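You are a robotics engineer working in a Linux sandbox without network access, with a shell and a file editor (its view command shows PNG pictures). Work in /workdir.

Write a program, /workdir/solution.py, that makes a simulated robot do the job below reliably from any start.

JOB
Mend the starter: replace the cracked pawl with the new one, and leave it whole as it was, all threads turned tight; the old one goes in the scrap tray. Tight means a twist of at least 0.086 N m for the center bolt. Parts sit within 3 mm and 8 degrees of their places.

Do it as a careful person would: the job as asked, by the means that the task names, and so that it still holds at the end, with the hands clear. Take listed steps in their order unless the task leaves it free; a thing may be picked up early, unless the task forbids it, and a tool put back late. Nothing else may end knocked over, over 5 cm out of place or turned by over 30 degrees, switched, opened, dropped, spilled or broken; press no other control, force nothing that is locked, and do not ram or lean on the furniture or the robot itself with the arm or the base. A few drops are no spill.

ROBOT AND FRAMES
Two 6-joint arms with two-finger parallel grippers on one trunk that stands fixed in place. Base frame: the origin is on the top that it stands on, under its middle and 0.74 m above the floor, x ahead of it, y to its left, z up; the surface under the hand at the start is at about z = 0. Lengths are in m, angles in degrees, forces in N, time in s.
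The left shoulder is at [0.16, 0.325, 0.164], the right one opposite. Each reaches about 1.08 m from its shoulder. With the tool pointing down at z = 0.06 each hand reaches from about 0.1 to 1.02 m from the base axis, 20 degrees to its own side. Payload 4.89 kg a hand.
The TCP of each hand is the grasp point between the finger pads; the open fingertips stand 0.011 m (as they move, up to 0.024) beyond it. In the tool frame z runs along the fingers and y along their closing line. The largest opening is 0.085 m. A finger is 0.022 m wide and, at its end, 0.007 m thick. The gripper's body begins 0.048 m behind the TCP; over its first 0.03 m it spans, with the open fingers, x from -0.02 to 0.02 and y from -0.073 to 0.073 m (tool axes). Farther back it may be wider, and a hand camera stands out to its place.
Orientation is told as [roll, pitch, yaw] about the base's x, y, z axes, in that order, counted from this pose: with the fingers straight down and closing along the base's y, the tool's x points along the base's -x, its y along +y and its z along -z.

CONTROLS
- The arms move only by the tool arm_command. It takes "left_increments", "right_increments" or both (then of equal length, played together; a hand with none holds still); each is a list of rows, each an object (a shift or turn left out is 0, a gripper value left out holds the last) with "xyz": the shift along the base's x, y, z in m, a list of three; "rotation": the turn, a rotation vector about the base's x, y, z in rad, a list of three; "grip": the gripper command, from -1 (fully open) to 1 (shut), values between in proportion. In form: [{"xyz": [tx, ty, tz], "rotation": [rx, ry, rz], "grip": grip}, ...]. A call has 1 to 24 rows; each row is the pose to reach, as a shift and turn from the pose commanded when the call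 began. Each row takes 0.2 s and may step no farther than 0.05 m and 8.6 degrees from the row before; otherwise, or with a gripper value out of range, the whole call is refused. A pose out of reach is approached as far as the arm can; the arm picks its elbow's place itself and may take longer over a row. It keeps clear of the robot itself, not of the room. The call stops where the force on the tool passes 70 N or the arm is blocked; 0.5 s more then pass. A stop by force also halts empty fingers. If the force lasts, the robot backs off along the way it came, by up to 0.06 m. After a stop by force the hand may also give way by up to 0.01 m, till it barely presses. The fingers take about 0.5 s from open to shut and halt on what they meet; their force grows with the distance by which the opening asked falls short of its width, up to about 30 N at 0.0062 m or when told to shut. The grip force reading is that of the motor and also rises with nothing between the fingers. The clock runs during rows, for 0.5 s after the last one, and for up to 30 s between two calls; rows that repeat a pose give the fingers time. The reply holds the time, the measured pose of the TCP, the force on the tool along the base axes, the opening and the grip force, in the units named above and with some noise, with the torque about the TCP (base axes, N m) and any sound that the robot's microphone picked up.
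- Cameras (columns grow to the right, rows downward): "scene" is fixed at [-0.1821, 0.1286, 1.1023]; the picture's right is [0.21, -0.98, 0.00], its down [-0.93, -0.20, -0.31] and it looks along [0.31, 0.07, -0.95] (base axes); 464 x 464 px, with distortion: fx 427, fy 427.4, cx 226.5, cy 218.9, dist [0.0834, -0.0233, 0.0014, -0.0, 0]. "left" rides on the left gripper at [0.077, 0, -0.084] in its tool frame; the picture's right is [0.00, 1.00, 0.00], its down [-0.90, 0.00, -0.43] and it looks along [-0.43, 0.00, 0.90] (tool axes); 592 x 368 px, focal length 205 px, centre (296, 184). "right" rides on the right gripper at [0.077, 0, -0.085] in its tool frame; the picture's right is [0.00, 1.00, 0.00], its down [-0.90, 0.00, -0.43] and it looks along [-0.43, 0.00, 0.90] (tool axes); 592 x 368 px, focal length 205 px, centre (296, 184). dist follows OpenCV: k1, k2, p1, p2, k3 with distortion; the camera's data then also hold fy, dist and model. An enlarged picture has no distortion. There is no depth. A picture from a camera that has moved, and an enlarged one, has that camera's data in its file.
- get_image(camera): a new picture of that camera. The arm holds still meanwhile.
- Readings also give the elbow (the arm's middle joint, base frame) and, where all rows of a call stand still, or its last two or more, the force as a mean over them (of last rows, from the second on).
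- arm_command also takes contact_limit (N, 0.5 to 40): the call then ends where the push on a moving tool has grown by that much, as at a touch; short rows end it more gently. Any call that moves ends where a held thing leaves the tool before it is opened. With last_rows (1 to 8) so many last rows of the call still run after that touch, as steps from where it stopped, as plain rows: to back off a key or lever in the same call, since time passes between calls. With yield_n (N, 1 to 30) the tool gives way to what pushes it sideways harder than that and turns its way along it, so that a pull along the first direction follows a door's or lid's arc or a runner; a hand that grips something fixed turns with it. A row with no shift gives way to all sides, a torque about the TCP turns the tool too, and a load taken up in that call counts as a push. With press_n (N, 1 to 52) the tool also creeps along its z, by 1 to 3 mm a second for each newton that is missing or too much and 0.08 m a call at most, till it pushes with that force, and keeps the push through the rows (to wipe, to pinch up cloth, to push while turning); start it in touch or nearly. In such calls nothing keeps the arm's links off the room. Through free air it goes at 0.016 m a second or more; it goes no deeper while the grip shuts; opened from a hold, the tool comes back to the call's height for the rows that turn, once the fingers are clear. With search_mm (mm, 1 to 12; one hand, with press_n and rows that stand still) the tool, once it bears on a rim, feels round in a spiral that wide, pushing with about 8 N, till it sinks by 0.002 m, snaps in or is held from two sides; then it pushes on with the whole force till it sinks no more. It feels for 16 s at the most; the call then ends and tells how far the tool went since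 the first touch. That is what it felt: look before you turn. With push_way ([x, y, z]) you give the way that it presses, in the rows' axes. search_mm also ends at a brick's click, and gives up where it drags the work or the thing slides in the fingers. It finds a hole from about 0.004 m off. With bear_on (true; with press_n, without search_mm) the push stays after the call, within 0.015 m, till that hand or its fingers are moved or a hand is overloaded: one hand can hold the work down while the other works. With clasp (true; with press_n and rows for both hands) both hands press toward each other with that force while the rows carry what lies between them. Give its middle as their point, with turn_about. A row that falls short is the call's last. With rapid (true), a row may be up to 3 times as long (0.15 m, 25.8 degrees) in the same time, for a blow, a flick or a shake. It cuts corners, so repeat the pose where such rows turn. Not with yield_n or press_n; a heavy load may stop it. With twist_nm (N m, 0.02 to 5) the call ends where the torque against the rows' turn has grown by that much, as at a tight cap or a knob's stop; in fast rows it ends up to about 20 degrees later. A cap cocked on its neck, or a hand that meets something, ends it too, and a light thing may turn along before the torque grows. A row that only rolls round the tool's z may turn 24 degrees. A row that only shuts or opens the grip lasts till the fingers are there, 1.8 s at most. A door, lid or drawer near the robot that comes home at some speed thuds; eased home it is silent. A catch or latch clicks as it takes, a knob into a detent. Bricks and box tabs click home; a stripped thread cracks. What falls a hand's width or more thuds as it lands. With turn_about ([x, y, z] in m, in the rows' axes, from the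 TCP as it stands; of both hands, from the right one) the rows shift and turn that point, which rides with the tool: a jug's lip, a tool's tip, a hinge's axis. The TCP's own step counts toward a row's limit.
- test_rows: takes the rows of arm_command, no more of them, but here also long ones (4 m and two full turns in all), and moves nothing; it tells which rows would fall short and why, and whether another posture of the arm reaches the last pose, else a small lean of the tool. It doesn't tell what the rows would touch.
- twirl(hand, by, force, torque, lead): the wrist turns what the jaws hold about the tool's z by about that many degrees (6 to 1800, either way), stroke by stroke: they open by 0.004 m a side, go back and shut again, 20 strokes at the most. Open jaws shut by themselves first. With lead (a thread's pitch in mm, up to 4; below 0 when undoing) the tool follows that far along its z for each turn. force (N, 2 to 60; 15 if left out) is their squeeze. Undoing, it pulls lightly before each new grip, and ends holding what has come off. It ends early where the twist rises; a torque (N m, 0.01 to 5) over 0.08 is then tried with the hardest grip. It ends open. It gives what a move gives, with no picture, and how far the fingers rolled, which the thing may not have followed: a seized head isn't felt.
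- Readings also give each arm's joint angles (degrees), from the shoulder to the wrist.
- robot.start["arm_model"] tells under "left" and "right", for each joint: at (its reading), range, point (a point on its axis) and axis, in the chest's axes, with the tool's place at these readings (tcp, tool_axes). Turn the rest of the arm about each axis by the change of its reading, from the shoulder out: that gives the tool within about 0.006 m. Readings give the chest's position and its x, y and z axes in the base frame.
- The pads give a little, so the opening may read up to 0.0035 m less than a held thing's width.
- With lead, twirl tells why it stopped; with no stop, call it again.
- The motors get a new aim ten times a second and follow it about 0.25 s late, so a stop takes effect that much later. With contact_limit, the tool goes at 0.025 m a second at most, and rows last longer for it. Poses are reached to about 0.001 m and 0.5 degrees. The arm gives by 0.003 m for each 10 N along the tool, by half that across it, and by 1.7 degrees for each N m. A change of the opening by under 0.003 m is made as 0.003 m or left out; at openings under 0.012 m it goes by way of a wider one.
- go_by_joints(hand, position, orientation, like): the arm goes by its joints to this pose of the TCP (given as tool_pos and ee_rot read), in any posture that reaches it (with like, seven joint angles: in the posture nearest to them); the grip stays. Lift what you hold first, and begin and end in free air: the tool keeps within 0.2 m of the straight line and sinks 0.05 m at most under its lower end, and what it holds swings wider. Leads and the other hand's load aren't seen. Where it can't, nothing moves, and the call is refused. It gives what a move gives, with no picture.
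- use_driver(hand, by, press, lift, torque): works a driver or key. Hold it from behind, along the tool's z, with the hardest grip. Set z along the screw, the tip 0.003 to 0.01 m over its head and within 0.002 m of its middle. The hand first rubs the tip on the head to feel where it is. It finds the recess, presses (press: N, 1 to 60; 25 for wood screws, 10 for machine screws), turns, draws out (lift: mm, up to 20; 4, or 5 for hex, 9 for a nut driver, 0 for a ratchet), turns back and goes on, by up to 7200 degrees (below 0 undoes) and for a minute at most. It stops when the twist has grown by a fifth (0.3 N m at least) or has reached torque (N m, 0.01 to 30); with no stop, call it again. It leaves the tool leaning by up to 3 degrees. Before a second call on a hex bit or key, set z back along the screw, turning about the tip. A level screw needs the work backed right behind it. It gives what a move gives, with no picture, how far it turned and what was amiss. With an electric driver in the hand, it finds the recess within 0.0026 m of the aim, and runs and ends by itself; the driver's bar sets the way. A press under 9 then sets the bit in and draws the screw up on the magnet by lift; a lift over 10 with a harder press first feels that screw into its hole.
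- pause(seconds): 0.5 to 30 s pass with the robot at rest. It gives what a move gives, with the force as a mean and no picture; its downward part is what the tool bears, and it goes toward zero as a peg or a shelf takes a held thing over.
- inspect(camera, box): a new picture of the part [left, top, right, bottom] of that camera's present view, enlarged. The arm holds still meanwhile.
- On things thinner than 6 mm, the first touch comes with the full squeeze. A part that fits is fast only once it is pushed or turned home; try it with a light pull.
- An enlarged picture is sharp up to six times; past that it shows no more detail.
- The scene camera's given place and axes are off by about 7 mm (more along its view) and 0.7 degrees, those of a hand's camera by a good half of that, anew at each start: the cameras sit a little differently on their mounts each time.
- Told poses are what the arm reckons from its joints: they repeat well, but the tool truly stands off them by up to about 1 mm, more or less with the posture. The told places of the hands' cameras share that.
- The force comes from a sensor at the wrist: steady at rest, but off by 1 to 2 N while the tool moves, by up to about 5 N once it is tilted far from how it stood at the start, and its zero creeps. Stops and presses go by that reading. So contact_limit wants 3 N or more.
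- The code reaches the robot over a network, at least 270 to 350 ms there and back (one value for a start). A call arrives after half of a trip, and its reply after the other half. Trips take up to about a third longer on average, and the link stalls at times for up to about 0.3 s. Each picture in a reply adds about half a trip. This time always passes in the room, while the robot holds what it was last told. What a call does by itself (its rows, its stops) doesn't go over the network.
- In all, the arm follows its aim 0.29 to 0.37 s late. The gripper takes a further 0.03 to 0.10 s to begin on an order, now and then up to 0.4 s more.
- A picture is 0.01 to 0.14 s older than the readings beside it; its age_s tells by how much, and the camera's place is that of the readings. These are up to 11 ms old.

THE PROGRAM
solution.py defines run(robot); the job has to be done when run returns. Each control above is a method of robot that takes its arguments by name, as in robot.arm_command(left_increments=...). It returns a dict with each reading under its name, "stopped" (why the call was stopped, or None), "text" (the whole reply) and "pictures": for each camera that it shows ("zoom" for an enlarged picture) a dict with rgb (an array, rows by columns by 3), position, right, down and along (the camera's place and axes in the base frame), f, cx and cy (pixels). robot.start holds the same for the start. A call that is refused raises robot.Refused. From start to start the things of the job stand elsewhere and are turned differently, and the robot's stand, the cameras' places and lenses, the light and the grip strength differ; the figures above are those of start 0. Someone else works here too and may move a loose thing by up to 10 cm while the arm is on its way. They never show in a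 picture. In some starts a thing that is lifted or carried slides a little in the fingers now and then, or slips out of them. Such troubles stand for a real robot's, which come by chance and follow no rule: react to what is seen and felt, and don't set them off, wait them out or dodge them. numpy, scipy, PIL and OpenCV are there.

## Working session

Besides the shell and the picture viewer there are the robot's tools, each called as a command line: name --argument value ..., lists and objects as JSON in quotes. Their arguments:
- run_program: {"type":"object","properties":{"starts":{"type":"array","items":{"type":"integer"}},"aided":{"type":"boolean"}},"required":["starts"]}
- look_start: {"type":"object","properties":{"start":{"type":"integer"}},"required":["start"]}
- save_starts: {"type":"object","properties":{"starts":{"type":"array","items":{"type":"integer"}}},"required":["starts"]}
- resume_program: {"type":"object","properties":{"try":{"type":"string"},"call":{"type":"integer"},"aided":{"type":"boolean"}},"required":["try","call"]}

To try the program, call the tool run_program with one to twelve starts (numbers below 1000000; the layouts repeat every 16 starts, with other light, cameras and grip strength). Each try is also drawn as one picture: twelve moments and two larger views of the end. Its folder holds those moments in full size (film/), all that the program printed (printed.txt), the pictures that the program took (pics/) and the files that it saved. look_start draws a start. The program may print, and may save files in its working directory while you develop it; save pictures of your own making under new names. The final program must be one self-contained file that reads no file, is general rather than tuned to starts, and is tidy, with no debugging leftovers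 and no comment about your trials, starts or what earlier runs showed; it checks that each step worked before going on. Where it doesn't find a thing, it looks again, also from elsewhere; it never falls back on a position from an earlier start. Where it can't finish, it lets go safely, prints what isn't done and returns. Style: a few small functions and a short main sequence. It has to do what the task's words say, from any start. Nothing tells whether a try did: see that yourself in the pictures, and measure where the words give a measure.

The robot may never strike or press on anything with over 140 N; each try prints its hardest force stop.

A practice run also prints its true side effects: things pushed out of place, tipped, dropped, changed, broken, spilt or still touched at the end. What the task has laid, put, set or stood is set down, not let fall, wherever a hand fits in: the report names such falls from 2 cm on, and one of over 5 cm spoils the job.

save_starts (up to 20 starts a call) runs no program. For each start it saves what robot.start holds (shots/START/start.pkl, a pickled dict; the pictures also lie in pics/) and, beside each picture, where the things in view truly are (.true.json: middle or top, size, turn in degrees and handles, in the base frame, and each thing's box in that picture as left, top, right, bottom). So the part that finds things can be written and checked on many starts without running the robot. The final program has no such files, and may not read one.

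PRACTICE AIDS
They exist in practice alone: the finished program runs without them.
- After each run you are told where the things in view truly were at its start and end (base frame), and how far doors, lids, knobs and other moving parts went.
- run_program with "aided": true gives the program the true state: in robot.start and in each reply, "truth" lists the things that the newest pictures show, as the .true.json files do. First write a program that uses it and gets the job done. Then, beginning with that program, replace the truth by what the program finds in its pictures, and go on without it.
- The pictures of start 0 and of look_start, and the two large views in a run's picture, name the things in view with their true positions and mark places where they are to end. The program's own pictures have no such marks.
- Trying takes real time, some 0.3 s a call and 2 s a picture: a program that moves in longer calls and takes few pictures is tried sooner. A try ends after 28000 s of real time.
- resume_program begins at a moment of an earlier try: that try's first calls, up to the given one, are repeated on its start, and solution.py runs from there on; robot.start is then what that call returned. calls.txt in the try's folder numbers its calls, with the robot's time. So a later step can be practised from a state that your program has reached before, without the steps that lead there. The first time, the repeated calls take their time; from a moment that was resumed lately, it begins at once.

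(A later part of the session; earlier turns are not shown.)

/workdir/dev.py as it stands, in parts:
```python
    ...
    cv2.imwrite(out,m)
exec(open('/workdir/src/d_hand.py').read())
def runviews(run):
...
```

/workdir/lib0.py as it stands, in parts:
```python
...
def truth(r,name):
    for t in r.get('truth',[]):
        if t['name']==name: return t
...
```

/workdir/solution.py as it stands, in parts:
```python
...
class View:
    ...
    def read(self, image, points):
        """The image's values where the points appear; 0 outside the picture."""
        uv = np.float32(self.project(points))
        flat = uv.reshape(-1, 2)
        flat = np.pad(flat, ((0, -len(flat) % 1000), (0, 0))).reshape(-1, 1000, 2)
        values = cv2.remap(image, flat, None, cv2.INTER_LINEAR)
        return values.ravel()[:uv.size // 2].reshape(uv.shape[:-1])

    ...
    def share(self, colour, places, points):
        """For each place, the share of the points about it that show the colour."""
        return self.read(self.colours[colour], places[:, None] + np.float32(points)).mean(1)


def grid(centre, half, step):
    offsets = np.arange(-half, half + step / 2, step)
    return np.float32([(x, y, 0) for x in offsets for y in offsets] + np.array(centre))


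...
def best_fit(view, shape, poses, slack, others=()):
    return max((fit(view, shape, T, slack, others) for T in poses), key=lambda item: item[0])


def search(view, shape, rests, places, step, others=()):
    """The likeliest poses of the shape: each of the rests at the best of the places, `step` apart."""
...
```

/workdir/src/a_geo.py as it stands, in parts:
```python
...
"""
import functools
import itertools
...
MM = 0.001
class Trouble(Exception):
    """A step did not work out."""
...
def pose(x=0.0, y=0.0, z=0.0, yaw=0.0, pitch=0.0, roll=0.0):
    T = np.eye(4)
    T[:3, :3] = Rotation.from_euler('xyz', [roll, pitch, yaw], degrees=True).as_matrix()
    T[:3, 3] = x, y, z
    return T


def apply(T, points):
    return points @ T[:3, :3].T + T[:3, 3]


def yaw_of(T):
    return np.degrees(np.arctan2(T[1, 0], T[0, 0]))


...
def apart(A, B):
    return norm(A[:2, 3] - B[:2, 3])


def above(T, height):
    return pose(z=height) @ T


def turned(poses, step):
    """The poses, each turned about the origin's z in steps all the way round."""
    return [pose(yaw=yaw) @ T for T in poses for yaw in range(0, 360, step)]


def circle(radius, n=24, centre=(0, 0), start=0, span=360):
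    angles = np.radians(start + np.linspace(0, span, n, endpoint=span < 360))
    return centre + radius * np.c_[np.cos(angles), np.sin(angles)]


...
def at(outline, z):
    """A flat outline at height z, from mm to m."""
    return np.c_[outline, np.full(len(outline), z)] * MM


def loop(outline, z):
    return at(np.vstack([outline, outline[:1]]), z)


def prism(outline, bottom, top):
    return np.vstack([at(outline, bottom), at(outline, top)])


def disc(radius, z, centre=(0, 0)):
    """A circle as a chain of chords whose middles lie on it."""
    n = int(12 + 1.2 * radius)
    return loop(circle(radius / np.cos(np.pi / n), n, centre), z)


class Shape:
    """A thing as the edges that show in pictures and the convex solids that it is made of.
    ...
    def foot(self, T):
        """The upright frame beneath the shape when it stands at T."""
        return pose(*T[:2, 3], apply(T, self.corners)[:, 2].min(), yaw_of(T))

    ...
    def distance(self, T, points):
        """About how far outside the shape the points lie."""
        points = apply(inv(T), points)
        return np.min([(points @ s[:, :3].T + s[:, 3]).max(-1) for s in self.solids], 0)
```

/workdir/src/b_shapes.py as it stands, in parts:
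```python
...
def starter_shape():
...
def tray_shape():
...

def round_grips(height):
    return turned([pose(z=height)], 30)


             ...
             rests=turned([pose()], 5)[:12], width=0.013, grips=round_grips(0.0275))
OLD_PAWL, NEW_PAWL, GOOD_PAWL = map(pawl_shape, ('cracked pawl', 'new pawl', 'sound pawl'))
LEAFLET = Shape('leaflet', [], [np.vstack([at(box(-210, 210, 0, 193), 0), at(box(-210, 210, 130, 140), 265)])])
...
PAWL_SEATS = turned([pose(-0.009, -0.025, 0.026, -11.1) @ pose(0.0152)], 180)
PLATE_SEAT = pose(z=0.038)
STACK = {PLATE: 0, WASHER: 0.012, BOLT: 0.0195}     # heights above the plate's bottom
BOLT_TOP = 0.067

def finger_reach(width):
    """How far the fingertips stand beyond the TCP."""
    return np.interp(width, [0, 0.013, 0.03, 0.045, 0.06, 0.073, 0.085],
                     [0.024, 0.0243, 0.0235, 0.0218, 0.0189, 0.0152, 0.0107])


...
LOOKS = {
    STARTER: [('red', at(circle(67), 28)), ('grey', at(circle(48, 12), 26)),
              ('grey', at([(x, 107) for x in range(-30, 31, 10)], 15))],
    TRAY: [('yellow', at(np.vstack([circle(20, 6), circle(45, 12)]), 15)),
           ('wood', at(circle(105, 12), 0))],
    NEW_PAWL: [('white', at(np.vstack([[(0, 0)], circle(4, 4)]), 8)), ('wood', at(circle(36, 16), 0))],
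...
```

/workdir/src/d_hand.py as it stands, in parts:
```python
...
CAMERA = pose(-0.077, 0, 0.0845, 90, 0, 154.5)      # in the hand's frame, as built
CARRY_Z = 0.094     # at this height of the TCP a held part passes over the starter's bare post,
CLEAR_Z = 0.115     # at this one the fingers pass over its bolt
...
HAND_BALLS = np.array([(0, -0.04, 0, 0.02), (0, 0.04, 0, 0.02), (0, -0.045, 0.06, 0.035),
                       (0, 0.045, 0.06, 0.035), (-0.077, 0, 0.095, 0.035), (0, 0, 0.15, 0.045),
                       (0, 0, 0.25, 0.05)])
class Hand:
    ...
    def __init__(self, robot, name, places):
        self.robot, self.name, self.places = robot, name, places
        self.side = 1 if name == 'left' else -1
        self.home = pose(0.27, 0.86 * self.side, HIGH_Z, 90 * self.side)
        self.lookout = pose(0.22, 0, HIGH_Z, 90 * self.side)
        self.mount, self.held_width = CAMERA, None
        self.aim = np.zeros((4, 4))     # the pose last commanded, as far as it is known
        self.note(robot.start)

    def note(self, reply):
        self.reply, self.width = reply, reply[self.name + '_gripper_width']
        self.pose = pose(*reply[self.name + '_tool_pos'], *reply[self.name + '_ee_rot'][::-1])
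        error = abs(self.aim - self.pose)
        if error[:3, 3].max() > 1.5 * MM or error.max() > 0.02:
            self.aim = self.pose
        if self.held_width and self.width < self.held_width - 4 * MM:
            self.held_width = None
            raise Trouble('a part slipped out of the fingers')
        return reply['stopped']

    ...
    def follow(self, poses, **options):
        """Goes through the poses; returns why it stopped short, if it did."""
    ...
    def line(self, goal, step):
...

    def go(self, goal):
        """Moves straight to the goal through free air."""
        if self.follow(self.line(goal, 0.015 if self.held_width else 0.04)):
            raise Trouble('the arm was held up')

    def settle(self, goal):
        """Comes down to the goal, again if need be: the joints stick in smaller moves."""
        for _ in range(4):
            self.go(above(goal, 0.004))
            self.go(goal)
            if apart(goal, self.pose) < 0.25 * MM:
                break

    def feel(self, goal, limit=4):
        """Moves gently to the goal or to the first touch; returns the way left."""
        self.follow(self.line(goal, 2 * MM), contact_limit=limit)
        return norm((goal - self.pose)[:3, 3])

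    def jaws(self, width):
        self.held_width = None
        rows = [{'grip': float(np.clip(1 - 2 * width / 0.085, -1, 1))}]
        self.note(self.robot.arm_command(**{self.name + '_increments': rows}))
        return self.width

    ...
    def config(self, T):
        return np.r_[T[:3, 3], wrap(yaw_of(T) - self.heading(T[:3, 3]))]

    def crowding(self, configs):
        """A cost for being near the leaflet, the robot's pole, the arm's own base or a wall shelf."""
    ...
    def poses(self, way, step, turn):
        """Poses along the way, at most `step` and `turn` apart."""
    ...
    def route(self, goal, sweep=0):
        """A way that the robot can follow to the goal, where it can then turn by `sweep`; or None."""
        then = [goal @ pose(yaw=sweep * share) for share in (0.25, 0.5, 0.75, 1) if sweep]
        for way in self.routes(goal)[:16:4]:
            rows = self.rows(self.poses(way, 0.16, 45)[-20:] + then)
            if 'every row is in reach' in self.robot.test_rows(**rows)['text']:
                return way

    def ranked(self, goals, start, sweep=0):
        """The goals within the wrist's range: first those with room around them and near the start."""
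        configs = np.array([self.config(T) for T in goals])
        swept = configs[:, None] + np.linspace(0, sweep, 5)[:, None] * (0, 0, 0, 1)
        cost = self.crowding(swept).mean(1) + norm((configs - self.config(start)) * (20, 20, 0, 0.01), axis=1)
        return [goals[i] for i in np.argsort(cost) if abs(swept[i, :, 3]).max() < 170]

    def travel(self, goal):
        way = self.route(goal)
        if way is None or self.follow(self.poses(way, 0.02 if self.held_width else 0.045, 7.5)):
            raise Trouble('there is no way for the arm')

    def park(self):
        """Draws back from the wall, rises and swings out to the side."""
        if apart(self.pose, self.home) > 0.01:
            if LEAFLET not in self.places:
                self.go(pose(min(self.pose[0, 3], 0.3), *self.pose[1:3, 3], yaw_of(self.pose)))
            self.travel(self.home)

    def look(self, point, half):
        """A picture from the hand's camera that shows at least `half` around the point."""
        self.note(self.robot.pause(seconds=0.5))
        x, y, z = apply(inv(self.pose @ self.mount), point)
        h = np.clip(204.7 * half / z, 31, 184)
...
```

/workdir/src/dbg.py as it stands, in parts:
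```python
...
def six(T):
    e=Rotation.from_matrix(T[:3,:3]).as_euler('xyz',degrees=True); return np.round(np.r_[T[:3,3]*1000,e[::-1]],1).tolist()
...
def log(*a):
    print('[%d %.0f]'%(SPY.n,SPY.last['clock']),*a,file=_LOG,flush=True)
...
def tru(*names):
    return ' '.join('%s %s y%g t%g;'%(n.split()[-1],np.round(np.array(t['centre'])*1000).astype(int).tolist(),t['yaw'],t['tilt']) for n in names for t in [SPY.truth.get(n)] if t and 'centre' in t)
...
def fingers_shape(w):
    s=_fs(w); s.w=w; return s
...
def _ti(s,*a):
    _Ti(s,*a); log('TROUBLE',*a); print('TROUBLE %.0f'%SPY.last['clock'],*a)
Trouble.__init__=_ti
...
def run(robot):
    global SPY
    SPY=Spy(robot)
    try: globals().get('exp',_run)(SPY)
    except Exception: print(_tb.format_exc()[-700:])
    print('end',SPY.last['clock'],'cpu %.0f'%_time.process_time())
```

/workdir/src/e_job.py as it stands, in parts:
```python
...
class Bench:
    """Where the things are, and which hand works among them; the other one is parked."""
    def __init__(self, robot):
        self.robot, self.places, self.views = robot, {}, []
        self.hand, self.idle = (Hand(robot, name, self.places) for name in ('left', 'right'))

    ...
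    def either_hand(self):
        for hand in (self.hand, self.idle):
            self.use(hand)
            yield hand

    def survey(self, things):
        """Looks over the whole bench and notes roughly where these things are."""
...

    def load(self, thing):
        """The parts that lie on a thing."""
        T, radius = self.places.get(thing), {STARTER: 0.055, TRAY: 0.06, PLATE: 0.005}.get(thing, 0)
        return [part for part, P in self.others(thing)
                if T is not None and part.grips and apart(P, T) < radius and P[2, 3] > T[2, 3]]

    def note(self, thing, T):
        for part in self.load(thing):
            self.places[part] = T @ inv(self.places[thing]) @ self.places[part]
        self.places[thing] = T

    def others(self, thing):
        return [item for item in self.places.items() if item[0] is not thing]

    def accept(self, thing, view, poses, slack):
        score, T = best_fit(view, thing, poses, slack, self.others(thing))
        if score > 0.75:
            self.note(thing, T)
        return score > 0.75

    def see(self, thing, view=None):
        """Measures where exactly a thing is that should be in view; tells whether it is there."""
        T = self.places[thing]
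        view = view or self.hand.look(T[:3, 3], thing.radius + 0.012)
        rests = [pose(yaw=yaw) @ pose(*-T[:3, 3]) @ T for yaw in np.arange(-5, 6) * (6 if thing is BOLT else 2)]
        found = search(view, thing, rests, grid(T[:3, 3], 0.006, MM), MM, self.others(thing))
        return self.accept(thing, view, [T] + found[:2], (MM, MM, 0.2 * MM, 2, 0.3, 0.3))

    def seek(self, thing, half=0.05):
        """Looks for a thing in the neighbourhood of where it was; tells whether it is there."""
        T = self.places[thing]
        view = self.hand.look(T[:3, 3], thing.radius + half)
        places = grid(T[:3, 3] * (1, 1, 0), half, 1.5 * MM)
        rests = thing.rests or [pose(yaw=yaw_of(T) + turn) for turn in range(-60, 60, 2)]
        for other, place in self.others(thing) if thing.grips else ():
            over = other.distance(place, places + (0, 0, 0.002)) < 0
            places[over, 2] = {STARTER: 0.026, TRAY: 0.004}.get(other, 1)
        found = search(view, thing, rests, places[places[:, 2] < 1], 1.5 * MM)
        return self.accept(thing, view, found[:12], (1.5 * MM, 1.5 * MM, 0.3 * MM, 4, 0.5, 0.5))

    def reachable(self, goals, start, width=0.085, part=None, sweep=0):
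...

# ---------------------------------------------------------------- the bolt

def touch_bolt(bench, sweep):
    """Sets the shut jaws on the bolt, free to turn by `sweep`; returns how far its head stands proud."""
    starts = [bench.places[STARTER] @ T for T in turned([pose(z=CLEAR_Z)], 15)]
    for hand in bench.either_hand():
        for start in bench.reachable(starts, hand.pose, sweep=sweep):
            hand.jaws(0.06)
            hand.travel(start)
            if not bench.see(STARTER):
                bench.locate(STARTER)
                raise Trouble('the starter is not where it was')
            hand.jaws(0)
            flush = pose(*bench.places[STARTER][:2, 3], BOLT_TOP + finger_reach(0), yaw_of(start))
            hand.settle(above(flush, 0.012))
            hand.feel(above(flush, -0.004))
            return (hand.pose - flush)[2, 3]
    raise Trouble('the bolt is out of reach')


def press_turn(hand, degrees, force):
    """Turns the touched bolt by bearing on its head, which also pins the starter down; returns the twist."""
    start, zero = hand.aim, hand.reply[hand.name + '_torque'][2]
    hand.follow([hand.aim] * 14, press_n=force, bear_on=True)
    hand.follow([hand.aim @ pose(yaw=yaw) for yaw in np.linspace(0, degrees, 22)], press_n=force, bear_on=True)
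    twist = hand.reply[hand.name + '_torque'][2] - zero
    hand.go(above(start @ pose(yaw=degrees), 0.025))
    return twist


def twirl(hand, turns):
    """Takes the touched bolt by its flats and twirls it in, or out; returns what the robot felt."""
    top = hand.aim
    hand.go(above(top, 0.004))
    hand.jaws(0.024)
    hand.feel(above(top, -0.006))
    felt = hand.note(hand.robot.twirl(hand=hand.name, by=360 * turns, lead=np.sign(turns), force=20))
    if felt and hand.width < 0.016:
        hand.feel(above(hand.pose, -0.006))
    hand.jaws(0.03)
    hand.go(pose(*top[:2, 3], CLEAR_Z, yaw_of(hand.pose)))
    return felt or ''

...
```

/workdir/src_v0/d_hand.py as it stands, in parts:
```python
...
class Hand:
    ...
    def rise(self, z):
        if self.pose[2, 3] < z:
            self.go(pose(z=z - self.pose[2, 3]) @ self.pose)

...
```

```bash
cd /workdir && python - <<'EOF'
s=open('/workdir/src/a_geo.py').read()
s=s.replace('''def above(T''','''def tilt_of(T):
    return np.degrees(np.arccos(np.clip(T[2, 2], -1, 1)))


def upright(T):
    return pose(*T[:3, 3], yaw_of(T))


def above(T''')
open('/workdir/src/a_geo.py','w').write(s)

s=open('/workdir/src/b_shapes.py').read()
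a=s.index('def round_grips'); b=s.index('OLD_PAWL, NEW')
s=s[:a]+'''def plate_shape():
    lines = [disc(29, 2), disc(22.15, 2.8), disc(14.95, 3.1), disc(15, 11.4)]
    return Shape('friction plate', lines, [prism(circle(29), 0, 2), prism(circle(14.9), 2, 11.4)],
                 rests=[pose()], width=0.03, grips=turned([pose(z=0.0285)], 30))


def washer_shape():
    lines = [disc(10.5, -3.3), disc(10.5, 3.1), disc(6.3, 3.75)]
    return Shape('spacer washer', lines, [prism(circle(10.4), -3.75, 3.1)], MM,
                 rests=[pose(z=0.00375)] + turned([pose(z=0.0105, roll=90)], 10),
                 width=0.021, grips=turned([pose(z=0.0262)], 30))


def bolt_shape():
    """Its origin is just above the head, where the jaws' middle is when they take it lying."""
    lines = [loop(circle(7.3, 6), -3), disc(9, -12.3), disc(8.7, -11.1)]
    lines += [prism([(x, 0)], -30.5, -13) for x in (-4, 4)]
    solids = [prism(circle(7.3, 6), -11.1, -3), prism(circle(8.7), -12.5, -11.1), prism(circle(3.9), -31, -12.5)]
    return Shape('center bolt', lines, solids, MM, rests=turned([pose(z=0.012, roll=75)], 8),
                 width=0.0135, grips=turned([pose(z=0.027, yaw=90)], 180))


STARTER, TRAY, PLATE, WASHER, BOLT = starter_shape(), tray_shape(), plate_shape(), washer_shape(), bolt_shape()
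'''+s[b:]
s=s.replace("STACK = {PLATE: 0, WASHER: 0.012, BOLT: 0.0195}     # heights above the plate's bottom\n","ON_PLATE = {WASHER: pose(z=0.01575), BOLT: pose(z=0.032)}\n")
open('/workdir/src/b_shapes.py','w').write(s)

s=open('/workdir/src/d_hand.py').read()
s=s.replace('''        then = [goal @ pose(yaw=sweep * share) for share in (0.25, 0.5, 0.75, 1) if sweep]
''','''        then = [goal @ pose(yaw=sweep * share) for share in (0.25, 0.5, 0.75, 1)]
''')
a=s.index("    def ranked(self"); b=s.index("    def park(self")
s=s[:a]+'''    def ranked(self, goals, start, sweep=0):
        """The goals within the wrist's range: first those with room around them and near the start."""
        configs = np.reshape([self.config(T) for T in goals], (-1, 4))
        swept = configs[:, None] + np.linspace(0, sweep, 5)[:, None] * (0, 0, 0, 1)
        twist = abs(swept[..., 3]).max(1)
        cost = self.crowding(swept).mean(1) + norm((configs - self.config(start)) * (20, 20, 0, 0.01), axis=1)
        return [goals[i] for i in np.argsort(cost + np.maximum(twist - 130, 0) / 15)
                if twist[i] < (162 if tilt_of(goals[i]) < 10 else 90)]

    def travel(self, goal):
        """Goes round what is in the way to the goal, and lightly down the last stretch."""
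        way = self.route(goal)
        if way is None:
            raise Trouble('there is no way for the arm')
        if tilt_of(self.pose) > 0.8:
            self.go(upright(self.pose))
        if self.follow(self.poses(way[:-1], 0.025 if self.held_width else 0.045, 7.5)):
            raise Trouble('the arm was held up')
        self.go(above(goal, max(CARRY_Z - goal[2, 3], 0)))
        if goal[2, 3] < CARRY_Z and self.follow(self.line(goal, 5 * MM), contact_limit=6):
            raise Trouble('something is in the way')

'''+s[b:]
s=s.replace('''    def go(self, goal):
        """Moves straight to the goal through free air."""
        if self.follow(''','''    def go(self, goal):
        """Moves straight to the goal through free air."""
        if abs(goal - self.aim)[:3].max() > 0.5 * MM and self.follow(''') if 0 else s
s=s.replace("        self.held_width = None\n        rows = [{'grip'","        self.held_width, self.shut = None, width == 0\n        rows = [{'grip'")
s=s.replace("self.mount, self.held_width = CAMERA, None","self.mount, self.held_width, self.shut = CAMERA, None, False")
s=s.replace('''        for _ in range(4):
            self.go(above(goal, 0.004))
            self.go(goal)
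            if apart(goal, self.pose) < 0.25 * MM:
                break
''','''        self.go(goal)
        for _ in range(3):
            if apart(goal, self.pose) > 0.3 * MM:
                self.go(above(goal, 0.004))
                self.go(goal)
''')
open('/workdir/src/d_hand.py','w').write(s)

s=open('/workdir/src/e_job.py').read()
a=s.index("    def load(self"); b=s.index("# ---------------------------------------------------------------- the bolt")
s=s[:a]+'''    def load(self, thing):
        """The parts that lie on a thing."""
        T, radius = self.places.get(thing), {STARTER: 0.075, TRAY: 0.06, PLATE: 0.012}.get(thing, 0)
        return [part for part, P in self.others(thing)
                if T is not None and part.grips and apart(P, T) < radius and P[2, 3] > T[2, 3] + 0.007]

    def note(self, thing, T):
        for part in self.load(thing):
            self.places[part] = T @ inv(self.places[thing]) @ self.places[part]
        self.places[thing] = T

    def others(self, thing):
        return [item for item in self.places.items() if item[0] is not thing]

    def accept(self, thing, view, poses, slack):
        score, T = best_fit(view, thing, poses, slack, self.others(thing))
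        if score > 0.75:
            self.note(thing, T)
        return score > 0.75

    def see(self, thing, view=None):
        """Measures where exactly a thing is that should be in view; tells whether it is there."""
        T = self.places[thing]
        view = view or self.hand.look(T[:3, 3], max(thing.radius + 0.012, 0.035))
        turns = {PLATE: [0], WASHER: [0], BOLT: range(-30, 30, 5)}.get(thing, range(-10, 11, 2))
        rests = [pose(yaw=turn) @ pose(*-T[:3, 3]) @ T for turn in turns]
        found = search(view, thing, rests, grid(T[:3, 3], 0.006, MM), MM, self.others(thing))
        return self.accept(thing, view, [T] + found[:2], (MM, MM, 0.2 * MM, 2, 0.3, 0.3))

    def seek(self, thing, half):
        """Looks for a thing within `half` of where it was; tells whether it is there."""
        T = self.places[thing]
        view = self.hand.look(T[:3, 3] * (1, 1, 0), thing.radius + half)
        places = grid(T[:3, 3] * (1, 1, 0), half, 1.5 * MM)
        rests = thing.rests or [pose(yaw=yaw_of(T) + turn) for turn in range(-60, 60, 2)]
        if thing.grips:
            for base, level in ((TRAY, 0.004), (STARTER, 0.026)):
                places[base.distance(self.places[base], places + (0, 0, 0.002)) < 0, 2] = level
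            for other, place in self.others(thing):
                if other.grips and other not in self.load(thing):
                    places = places[other.distance(place, places + (0, 0, 0.006)) > 0.003]
        found = search(view, thing, rests, places, 1.5 * MM)[:12]
        return (self.accept(thing, view, found, (1.5 * MM, 1.5 * MM, 0.2 * MM, 4, 0.3, 0.3))
                or thing.grips and self.accept(thing, view, found, (3 * MM, 3 * MM, 5 * MM, 8, 10, 10)))

    def reachable(self, goals, start, width=0.085, part=None, sweep=0):
        """Those poses, the easiest first, that the working hand can get to without meeting a thing."""
        fingers = fingers_shape(width)
        points = np.vstack([fingers.points[::3], fingers.corners])
        balls = np.vstack([np.c_[points, np.full(len(points), MM)], HAND_BALLS[2:]])
        free = (T for T in self.hand.ranked(goals, start, sweep)
                if all((other.distance(place, apply(T, balls[:, :3])) > balls[:, 3]).all()
                       for other, place in self.others(part)))
        return (T for T in itertools.islice(free, 8) if self.hand.route(T, sweep) is not None)

    def stand_over(self, place, away_from=()):
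        """Brings a hand to where it looks down on the place, from another side than before."""
        stations = [pose(*place[:2, 3]) @ T for T in turned([pose(0.035, 0, 0.125)], 30)]
        stations = [T for T in stations if all(apart(T, former) > 0.04 for former in away_from)] or stations
        for hand in self.either_hand():
            for station in self.reachable(stations, hand.pose):
                hand.jaws(0.085)
                hand.travel(station)
                return station

    def locate(self, thing):
        """Finds a thing: from one side, more widely from others, then after a new survey."""
        base = STARTER if thing in self.load(STARTER) else thing
        for _ in range(2):
            stations = []
            for half in (0.05, 0.11, 0.11):
                station = self.stand_over(self.places[base], stations)
                if station is None:
                    break
                stations.append(station)
                if base is not thing and (self.see(base) or self.seek(base, half)) and self.see(thing):
                    return self.places[thing]
                if self.seek(thing, half):
                    return self.places[thing]
            self.survey([base] if base in LOOKS else [])
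        raise Trouble(f'the {thing.name} is not to be found')

    def free_spots(self, part):
        """Places with bare bench to set the part down, turned anew: near it, towards the bench's middle."""
        spots, T = grid((0.1, 0, 0), 0.3, 0.015), self.places[part]
        patch = at(np.vstack([circle(radius) for radius in range(6, 46, 6)]), 0)
        free = np.max([view.share('bare', spots, patch) for view in self.views], 0) > 0.96
        for other, place in self.others(part):
            if other not in self.load(part):
                free &= other.distance(place, spots) > 0.06
        spots = sorted(spots[free], key=lambda spot: norm(spot - (0.18, 0, 0)) + 0.8 * norm(spot - T[:3, 3]))
        return [pose(*spot, yaw_of(T) + turn) for spot in spots[:60:2] for turn in range(45, 316, 30)]


# ---------------------------------------------------------------- handling parts

HOVER = 0.022       # how far above a grip the hand stops to take a close look
PLAY = 0.012        # how much wider than a part the jaws open
TIP = 58            # a part that lies on its side falls onto its face when set down at this slant


def plan(bench, part, spots, tip=0):
    """The hand's poses for taking the part and for setting it on one of the spots, or None."""
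    T, width = bench.places[part], part.width + PLAY
    starts = [part.foot(T) @ grip for grip in part.grips]
    if tilt_of(T) > 45:
        starts = [S for S in starts if abs(S[:3, 1] @ T[:3, 0]) > 0.9 and (not tip or S[:3, 0] @ T[:3, 2] < 0.5)]
    for hand in bench.either_hand():
        for start in bench.reachable(starts, hand.pose, width, part):
            grip = inv(part.foot(T)) @ start @ pose(pitch=tip)
            if tip:
                corners = apply(grip @ inv(start) @ T, part.corners)
                lowest = corners[corners[:, 2] < corners[:, 2].min() + 0.0025]
                grip = pose(*-lowest[:, :2].mean(0), 0.003 - lowest[:, 2].min()) @ grip
            for end in bench.reachable([spot @ grip for spot in spots], start, width, part):
                return start, end


def line_up_stack(hand, goal):
    """Pinches plate, washer and bolt from one stand and crosswise, which brings them onto one axis."""
    for turn in (np.copysign(90, -hand.config(goal)[3]), 0):
        hand.go(above(goal @ pose(yaw=turn), HOVER))
        for part, height in ((PLATE, 0), (WASHER, 0.0097), (BOLT, 0.019)):
            if hand.feel(above(goal @ pose(yaw=turn), height)) > 0.003 or abs(hand.jaws(0) - part.width) > 0.003:
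                raise Trouble(f'the {part.name} is not in the stack')
            hand.jaws(part.width + PLAY)
        hand.jaws(PLATE.width + PLAY)


def pick(bench, part, start):
    hand, grip = bench.hand, inv(part.foot(bench.places[part])) @ start
    hand.jaws(part.width + PLAY)
    hand.travel(above(start, HOVER))
    if not bench.see(part):
        raise Trouble(f'the {part.name} is not where it was')
    goal = part.foot(bench.places[part]) @ grip
    if part is PLATE and bench.places[part][2, 3] < 0.003 and len(bench.load(part)) == 2:
        line_up_stack(hand, goal)
    hand.go(above(goal, 0.014))
    if hand.feel(goal) > 0.003 or abs(hand.jaws(0) - part.width) > 0.003:
        raise Trouble(f'the {part.name} is not in the jaws')
    hand.held_width, bench.held = hand.width, (part, inv(goal) @ bench.places[part])
    hand.feel(above(goal, HOVER), limit=12)


def aim(bench, base, seat):
    """Looks at the base and the held part; returns the hand's pose that brings the part to the seat."""
    hand, (part, held) = bench.hand, bench.held
    bench.note(part, hand.pose @ held)
    if not bench.see(base):
        raise Trouble(f'the {base.name} is not where it was')
    bench.note(part, hand.pose @ held)
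    if bench.see(part):
        bench.held = part, inv(hand.pose) @ bench.places[part]
    return upright(bench.places[base]) @ seat @ inv(part.foot(bench.places[part])) @ upright(hand.pose)


def put(bench, end):
    """Sets the held part down with the hand at `end`; on the starter or tray it takes aim first."""
    hand, (part, held) = bench.hand, bench.held
    base = next((base for base in (STARTER, TRAY) if apart(end, bench.places[base]) < 0.05), None)
    seat = base and inv(upright(bench.places[base])) @ part.foot(end @ held)
    hand.travel(above(end, HOVER))
    for offset in np.vstack([(0, 0), (0, 0), circle(0.8 * MM, 4)]):
        goal = (aim(bench, base, seat) if base else end) @ pose(*offset)
        if base is STARTER:
            hand.settle(above(goal, 0.018))
        if hand.feel(above(goal, -0.002)) < (0.004 if base is STARTER else 0.007):
            return release(bench)
        hand.go(above(goal, HOVER))
    raise Trouble(f'the {part.name} does not go down')


def release(bench):
    """Opens the jaws and draws them up."""
    hand = bench.hand
    if bench.held:
        bench.note(bench.held[0], hand.pose @ bench.held[1])
    bench.held = None
    hand.jaws(hand.width + PLAY)
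    hand.go(above(hand.pose, HOVER if tilt_of(hand.pose) < 10 else 0.07))


def let_go(bench):
    """After a mishap: sets down whatever is still in the jaws, and gets the hand clear."""
    hand = bench.hand
    if hand.held_width:
        part, held = bench.held
        bench.note(part, hand.pose @ held)
        grip = inv(part.foot(bench.places[part])) @ upright(hand.pose)
        for end in bench.reachable([spot @ grip for spot in bench.free_spots(part)], hand.pose, part=part):
            hand.travel(above(end, 0.005))
            break
    if hand.shut and hand.width > 0.005:
        hand.feel(above(hand.pose, 0.02 - hand.pose[2, 3]))
    release(bench)
    hand.rise(CLEAR_Z)


def bring(bench, part, base, seats, is_there):
    """Brings the part to a seat on the base; by way of the bench if it must be set right or handed over."""
    bench.locate(part)
    for _ in range(6):
        if is_there(bench.places[part]):
            return
        T, way = bench.places[part], None
        spots = [bench.places[base] @ seat for seat in seats] if base else bench.free_spots(part)
        if base in (TRAY, None) or tilt_of(T) < 3 and part not in bench.load(STARTER):
            way = plan(bench, part, spots)
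        elif tilt_of(T) > 45:
            way = plan(bench, part, spots if part is BOLT else bench.free_spots(part), TIP)
        way = way or plan(bench, part, bench.free_spots(part))
        if not way:
            raise Trouble(f'no hand can take the {part.name}')
        pick(bench, part, way[0])
        put(bench, way[1])
        if tilt_of(way[1]) > 10 or not bench.see(part):
            bench.locate(part)
    raise Trouble(f'the {part.name} does not get to its place')


'''+s[b:]
a=s.index("def touch_bolt")
s=s[:a]+'''def touch_bolt(bench, sweep):
    """Sets the shut jaws on the bolt, free to turn by `sweep`; returns how far its head stands proud."""
    starts = [upright(bench.places[STARTER]) @ T for T in turned([pose(z=CLEAR_Z)], 15)]
    for hand in bench.either_hand():
        for start in bench.reachable(starts, hand.pose, sweep=sweep):
            hand.jaws(0.06)
            hand.travel(start)
            if not bench.see(STARTER):
                bench.locate(STARTER)
                raise Trouble('the starter is not where it was')
            hand.jaws(0)
            flush = pose(*bench.places[STARTER][:2, 3], BOLT_TOP + finger_reach(0), yaw_of(start))
            hand.go(above(flush, 0.011))
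            hand.feel(above(flush, -0.004))
            return (hand.pose - flush)[2, 3]
    raise Trouble('the bolt is out of reach')


def press_turn(hand, degrees, force):
    """Turns the touched bolt by bearing on its head, which also pins the starter down; returns the twist."""
    start, zero = hand.aim, hand.reply[hand.name + '_torque'][2]
    hand.follow([hand.aim] * 14, press_n=force, bear_on=True)
    hand.follow([hand.aim @ pose(yaw=yaw) for yaw in np.linspace(0, degrees, 22)], press_n=force, bear_on=True)
    twist = hand.reply[hand.name + '_torque'][2] - zero
    hand.go(above(start @ pose(yaw=degrees), 0.025))
    return twist


def twirl(hand, turns):
    """Takes the touched bolt by its flats and twirls it in, or out; returns what the robot felt."""
    top = hand.aim
    hand.go(above(top, 0.004))
    hand.jaws(0.024)
    hand.feel(above(top, -0.006))
    felt = hand.note(hand.robot.twirl(hand=hand.name, by=360 * turns, lead=np.sign(turns), force=20))
    if felt and hand.width < 0.016:
        hand.feel(above(hand.pose, -0.006))
    hand.jaws(0.03)
    hand.go(pose(*top[:2, 3], CLEAR_Z, yaw_of(hand.pose)))
    return felt or ''


# ---------------------------------------------------------------- the job

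def sits(part, T, seat, slack=0.002):
    return tilt_of(T) < 5 and norm((part.foot(T) - seat)[:3, 3]) < slack


def missing_from_plate(bench):
    """Looks at the plate; returns which of the washer and the bolt are not on it."""
    plate, missing = bench.places[PLATE], []
    loose = 0.006 * sits(PLATE, plate, bench.places[STARTER] @ PLATE_SEAT)
    bench.places.update({WASHER: plate @ ON_PLATE[WASHER], BOLT: above(plate @ ON_PLATE[BOLT], loose)})
    view = bench.hand.look(bench.places[WASHER][:3, 3], 0.035)
    for part in (BOLT, WASHER):
        if not bench.see(part, view) or apart(bench.places[part], plate) > 0.0045:
            bench.places[part] = pose(*plate[:2, 3])
            missing.insert(0, part)
    return missing


def size_up(bench):
    """find the starter, the new pawl and the tray"""
    bench.places.clear()
    bench.survey(list(LOOKS))
    starter = bench.locate(STARTER)
    bench.places[PLATE] = starter @ PLATE_SEAT
    bench.places.update({part: starter @ PLATE_SEAT @ T for part, T in ON_PLATE.items()})
    view = bench.hand.look(starter[:3, 3], 0.06)
    toes = np.array([apply(starter @ seat, np.array([0.017, 0.001, 0.012])) for seat in PAWL_SEATS])
    order = np.argsort(view.read(cv2.blur(view.rgb[..., 2], (7, 7)), toes))
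    for pawl, i in zip((OLD_PAWL, GOOD_PAWL), order):
        bench.places[pawl] = starter @ PAWL_SEATS[i] @ pawl.rests[0]
    bench.seat = PAWL_SEATS[order[0]]


def slacken_bolt(bench):
    """slacken the center bolt"""
    bench.flush = touch_bolt(bench, 60)
    if abs(press_turn(bench.hand, 60, 30)) > 0.1:
        raise Trouble('the bolt is still tight')


def undo_bolt(bench):
    """unscrew the center bolt"""
    for _ in range(5):
        touch_bolt(bench, 180)
        if 'come off' in twirl(bench.hand, -3.3):
            return bench.places.update({BOLT: above(bench.places[PLATE] @ ON_PLATE[BOLT], 0.006)})
    raise Trouble('the bolt does not come out')


def lift_plate(bench):
    """set the friction plate aside with its washer and bolt"""
    bring(bench, PLATE, None, [], lambda T: T[2, 3] < 0.003 and tilt_of(T) < 3)
    missing = missing_from_plate(bench)
    for part in missing:
        bench.locate(part)
    for part in missing:
        seat = pose(z=0.012 if part is WASHER else 0.003)
        bring(bench, part, PLATE, turned([seat], 15), lambda T: part in bench.load(PLATE) and tilt_of(T) < 10)


def scrap_old_pawl(bench):
    """put the cracked pawl in the scrap tray"""
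    bench.locate(TRAY)
    seats = [pose(x, y, 0.004) @ T for x in (-0.025, 0, 0.025) for y in (-0.018, 0, 0.018) for T in turned([pose()], 30)]
    bring(bench, OLD_PAWL, TRAY, seats, lambda T: OLD_PAWL in bench.load(TRAY) and T[2, 3] < 0.02)


def fit_new_pawl(bench):
    """set the new pawl on its pin"""
    bring(bench, NEW_PAWL, STARTER, [bench.seat], lambda T: sits(NEW_PAWL, T, bench.places[STARTER] @ bench.seat))


def refit_plate(bench):
    """put the friction plate, washer and bolt back"""
    bring(bench, PLATE, STARTER, turned([PLATE_SEAT], 30), lambda T: sits(PLATE, T, bench.places[STARTER] @ PLATE_SEAT))
    if missing_from_plate(bench):
        lift_plate(bench)
        raise Trouble('the stack came apart')


def tighten_bolt(bench):
    """tighten the center bolt"""
    for _ in range(10):
        proud = touch_bolt(bench, -180) - bench.flush
        if proud > 0.9 * MM:
            twirl(bench.hand, min(proud / MM - 0.4, 3))
        elif press_turn(bench.hand, -150, 30) > 0.13:
            return
    raise Trouble('the bolt does not get tight')


STEPS = [size_up, slacken_bolt, undo_bolt, lift_plate, scrap_old_pawl, fit_new_pawl, refit_plate, tighten_bolt]


def attempt(bench, step, tries=4):
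    """Does a step, again after a mishap; tells whether it is done."""
    for _ in range(tries):
        try:
            step(bench)
            return True
        except (Trouble, bench.robot.Refused) as trouble:
            print(f'While trying to {step.__doc__}: {trouble}.')
            with contextlib.suppress(Trouble, bench.robot.Refused):
                let_go(bench)
    return False


def run(robot):
    bench = Bench(robot)
    left = list(itertools.dropwhile(lambda step: attempt(bench, step), STEPS))
    with contextlib.suppress(Trouble, robot.Refused):
        bench.hand.park()
    print('Not done: ' + '; '.join(step.__doc__ for step in left) + '.' if left else 'The starter is mended.')
'''
s=s.replace("self.robot, self.places, self.views = robot, {}, []","self.robot, self.places, self.views, self.held = robot, {}, [], None")
open('/workdir/src/e_job.py','w').write(s)
s=open('/workdir/src/a_geo.py').read()
s=s.replace('import functools','import contextlib\nimport functools')
open('/workdir/src/a_geo.py','w').write(s)
s=open('/workdir/src/dbg.py').read()
s=s.replace("log('TROUBLE',*a); print('TROUBLE %.0f'%SPY.last['clock'],*a)","log('TROUBLE',*a,tru('center bolt','spacer washer','friction plate','new pawl','cracked pawl'))")
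s=s.replace("print(_tb.format_exc()[-700:])","log(_tb.format_exc()); print('CRASH',_tb.format_exc()[-200:])")
open('/workdir/src/dbg.py','w').write(s)
EOF
cat > e7.py <<'EOF'
def exp(robot):
    bench=Bench(robot); size_up(bench)
    P=NEW_PAWL
    bench.locate(P)
    if apart(bench.places[P],pose(0.18,0))>0.08:
        way=plan(bench,P,bench.free_spots(P)); pick(bench,P,way[0]); put(bench,way[1]); bench.see(P)
    for i in range(4):
        try:
            way=plan(bench,P,bench.free_spots(P),TIP)
            if not way:
                log('no flip plan'); way=plan(bench,P,bench.free_spots(P))
            log('flip',six(way[0]),six(way[1]))
            pick(bench,P,way[0]); put(bench,way[1]); T=bench.locate(P)
            print(round(tilt_of(T)),SPY.truth['new pawl']['tilt'],end=' | ')
        except Trouble as e:
            print(e); let_go(bench); bench.locate(P)
    bench.hand.park()
EOF
sh mk.sh src/e_job.py src/dbg.py e7.py; python -m pyflakes solution.py 2>/dev/null | head; python -c "exec(open('solution.py').read())"
```

```text
(no output)
```

```bash
cd /workdir; ls; cat mk.sh; wc -l src/*.py e7.py; cat e7.py
```

```text
bundle.pkl
bundle.py
dev.py
e1.py
e2.py
e3.py
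e4.py
e5.py
e6.py
e7.py
geo.py
lg.sh
lib0.py
log.txt
m.png
m2.png
m_scene.png
mk.sh
mont.py
mount8.npy
pics
runs
sets.pkl
shots
solution.py
src
src_v0
st.py
start0
sv.py
t1.py
t10.py
t11.py
t2.py
t3.py
t4.py
t5.py
t6.py
t7.py
t8.py
t9.py
cd /workdir; cat src/a_geo.py src/b_shapes.py src/c_vision.py src/d_hand.py "$@" > solution.py; python -c "import ast;ast.parse(open('solution.py').read())"
  132 src/a_geo.py
  104 src/b_shapes.py
  151 src/c_vision.py
  201 src/d_hand.py
   82 src/dbg.py
  415 src/e_job.py
   17 e7.py
 1102 total
def exp(robot):
    bench=Bench(robot); size_up(bench)
    P=NEW_PAWL
    bench.locate(P)
    if apart(bench.places[P],pose(0.18,0))>0.08:
        way=plan(bench,P,bench.free_spots(P)); pick(bench,P,way[0]); put(bench,way[1]); bench.see(P)
    for i in range(4):
        try:
            way=plan(bench,P,bench.free_spots(P),TIP)
            if not way:
                log('no flip plan'); way=plan(bench,P,bench.free_spots(P))
            log('flip',six(way[0]),six(way[1]))
            pick(bench,P,way[0]); put(bench,way[1]); T=bench.locate(P)
            print(round(tilt_of(T)),SPY.truth['new pawl']['tilt'],end=' | ')
        except Trouble as e:
            print(e); let_go(bench); bench.locate(P)
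    bench.hand.park()
```

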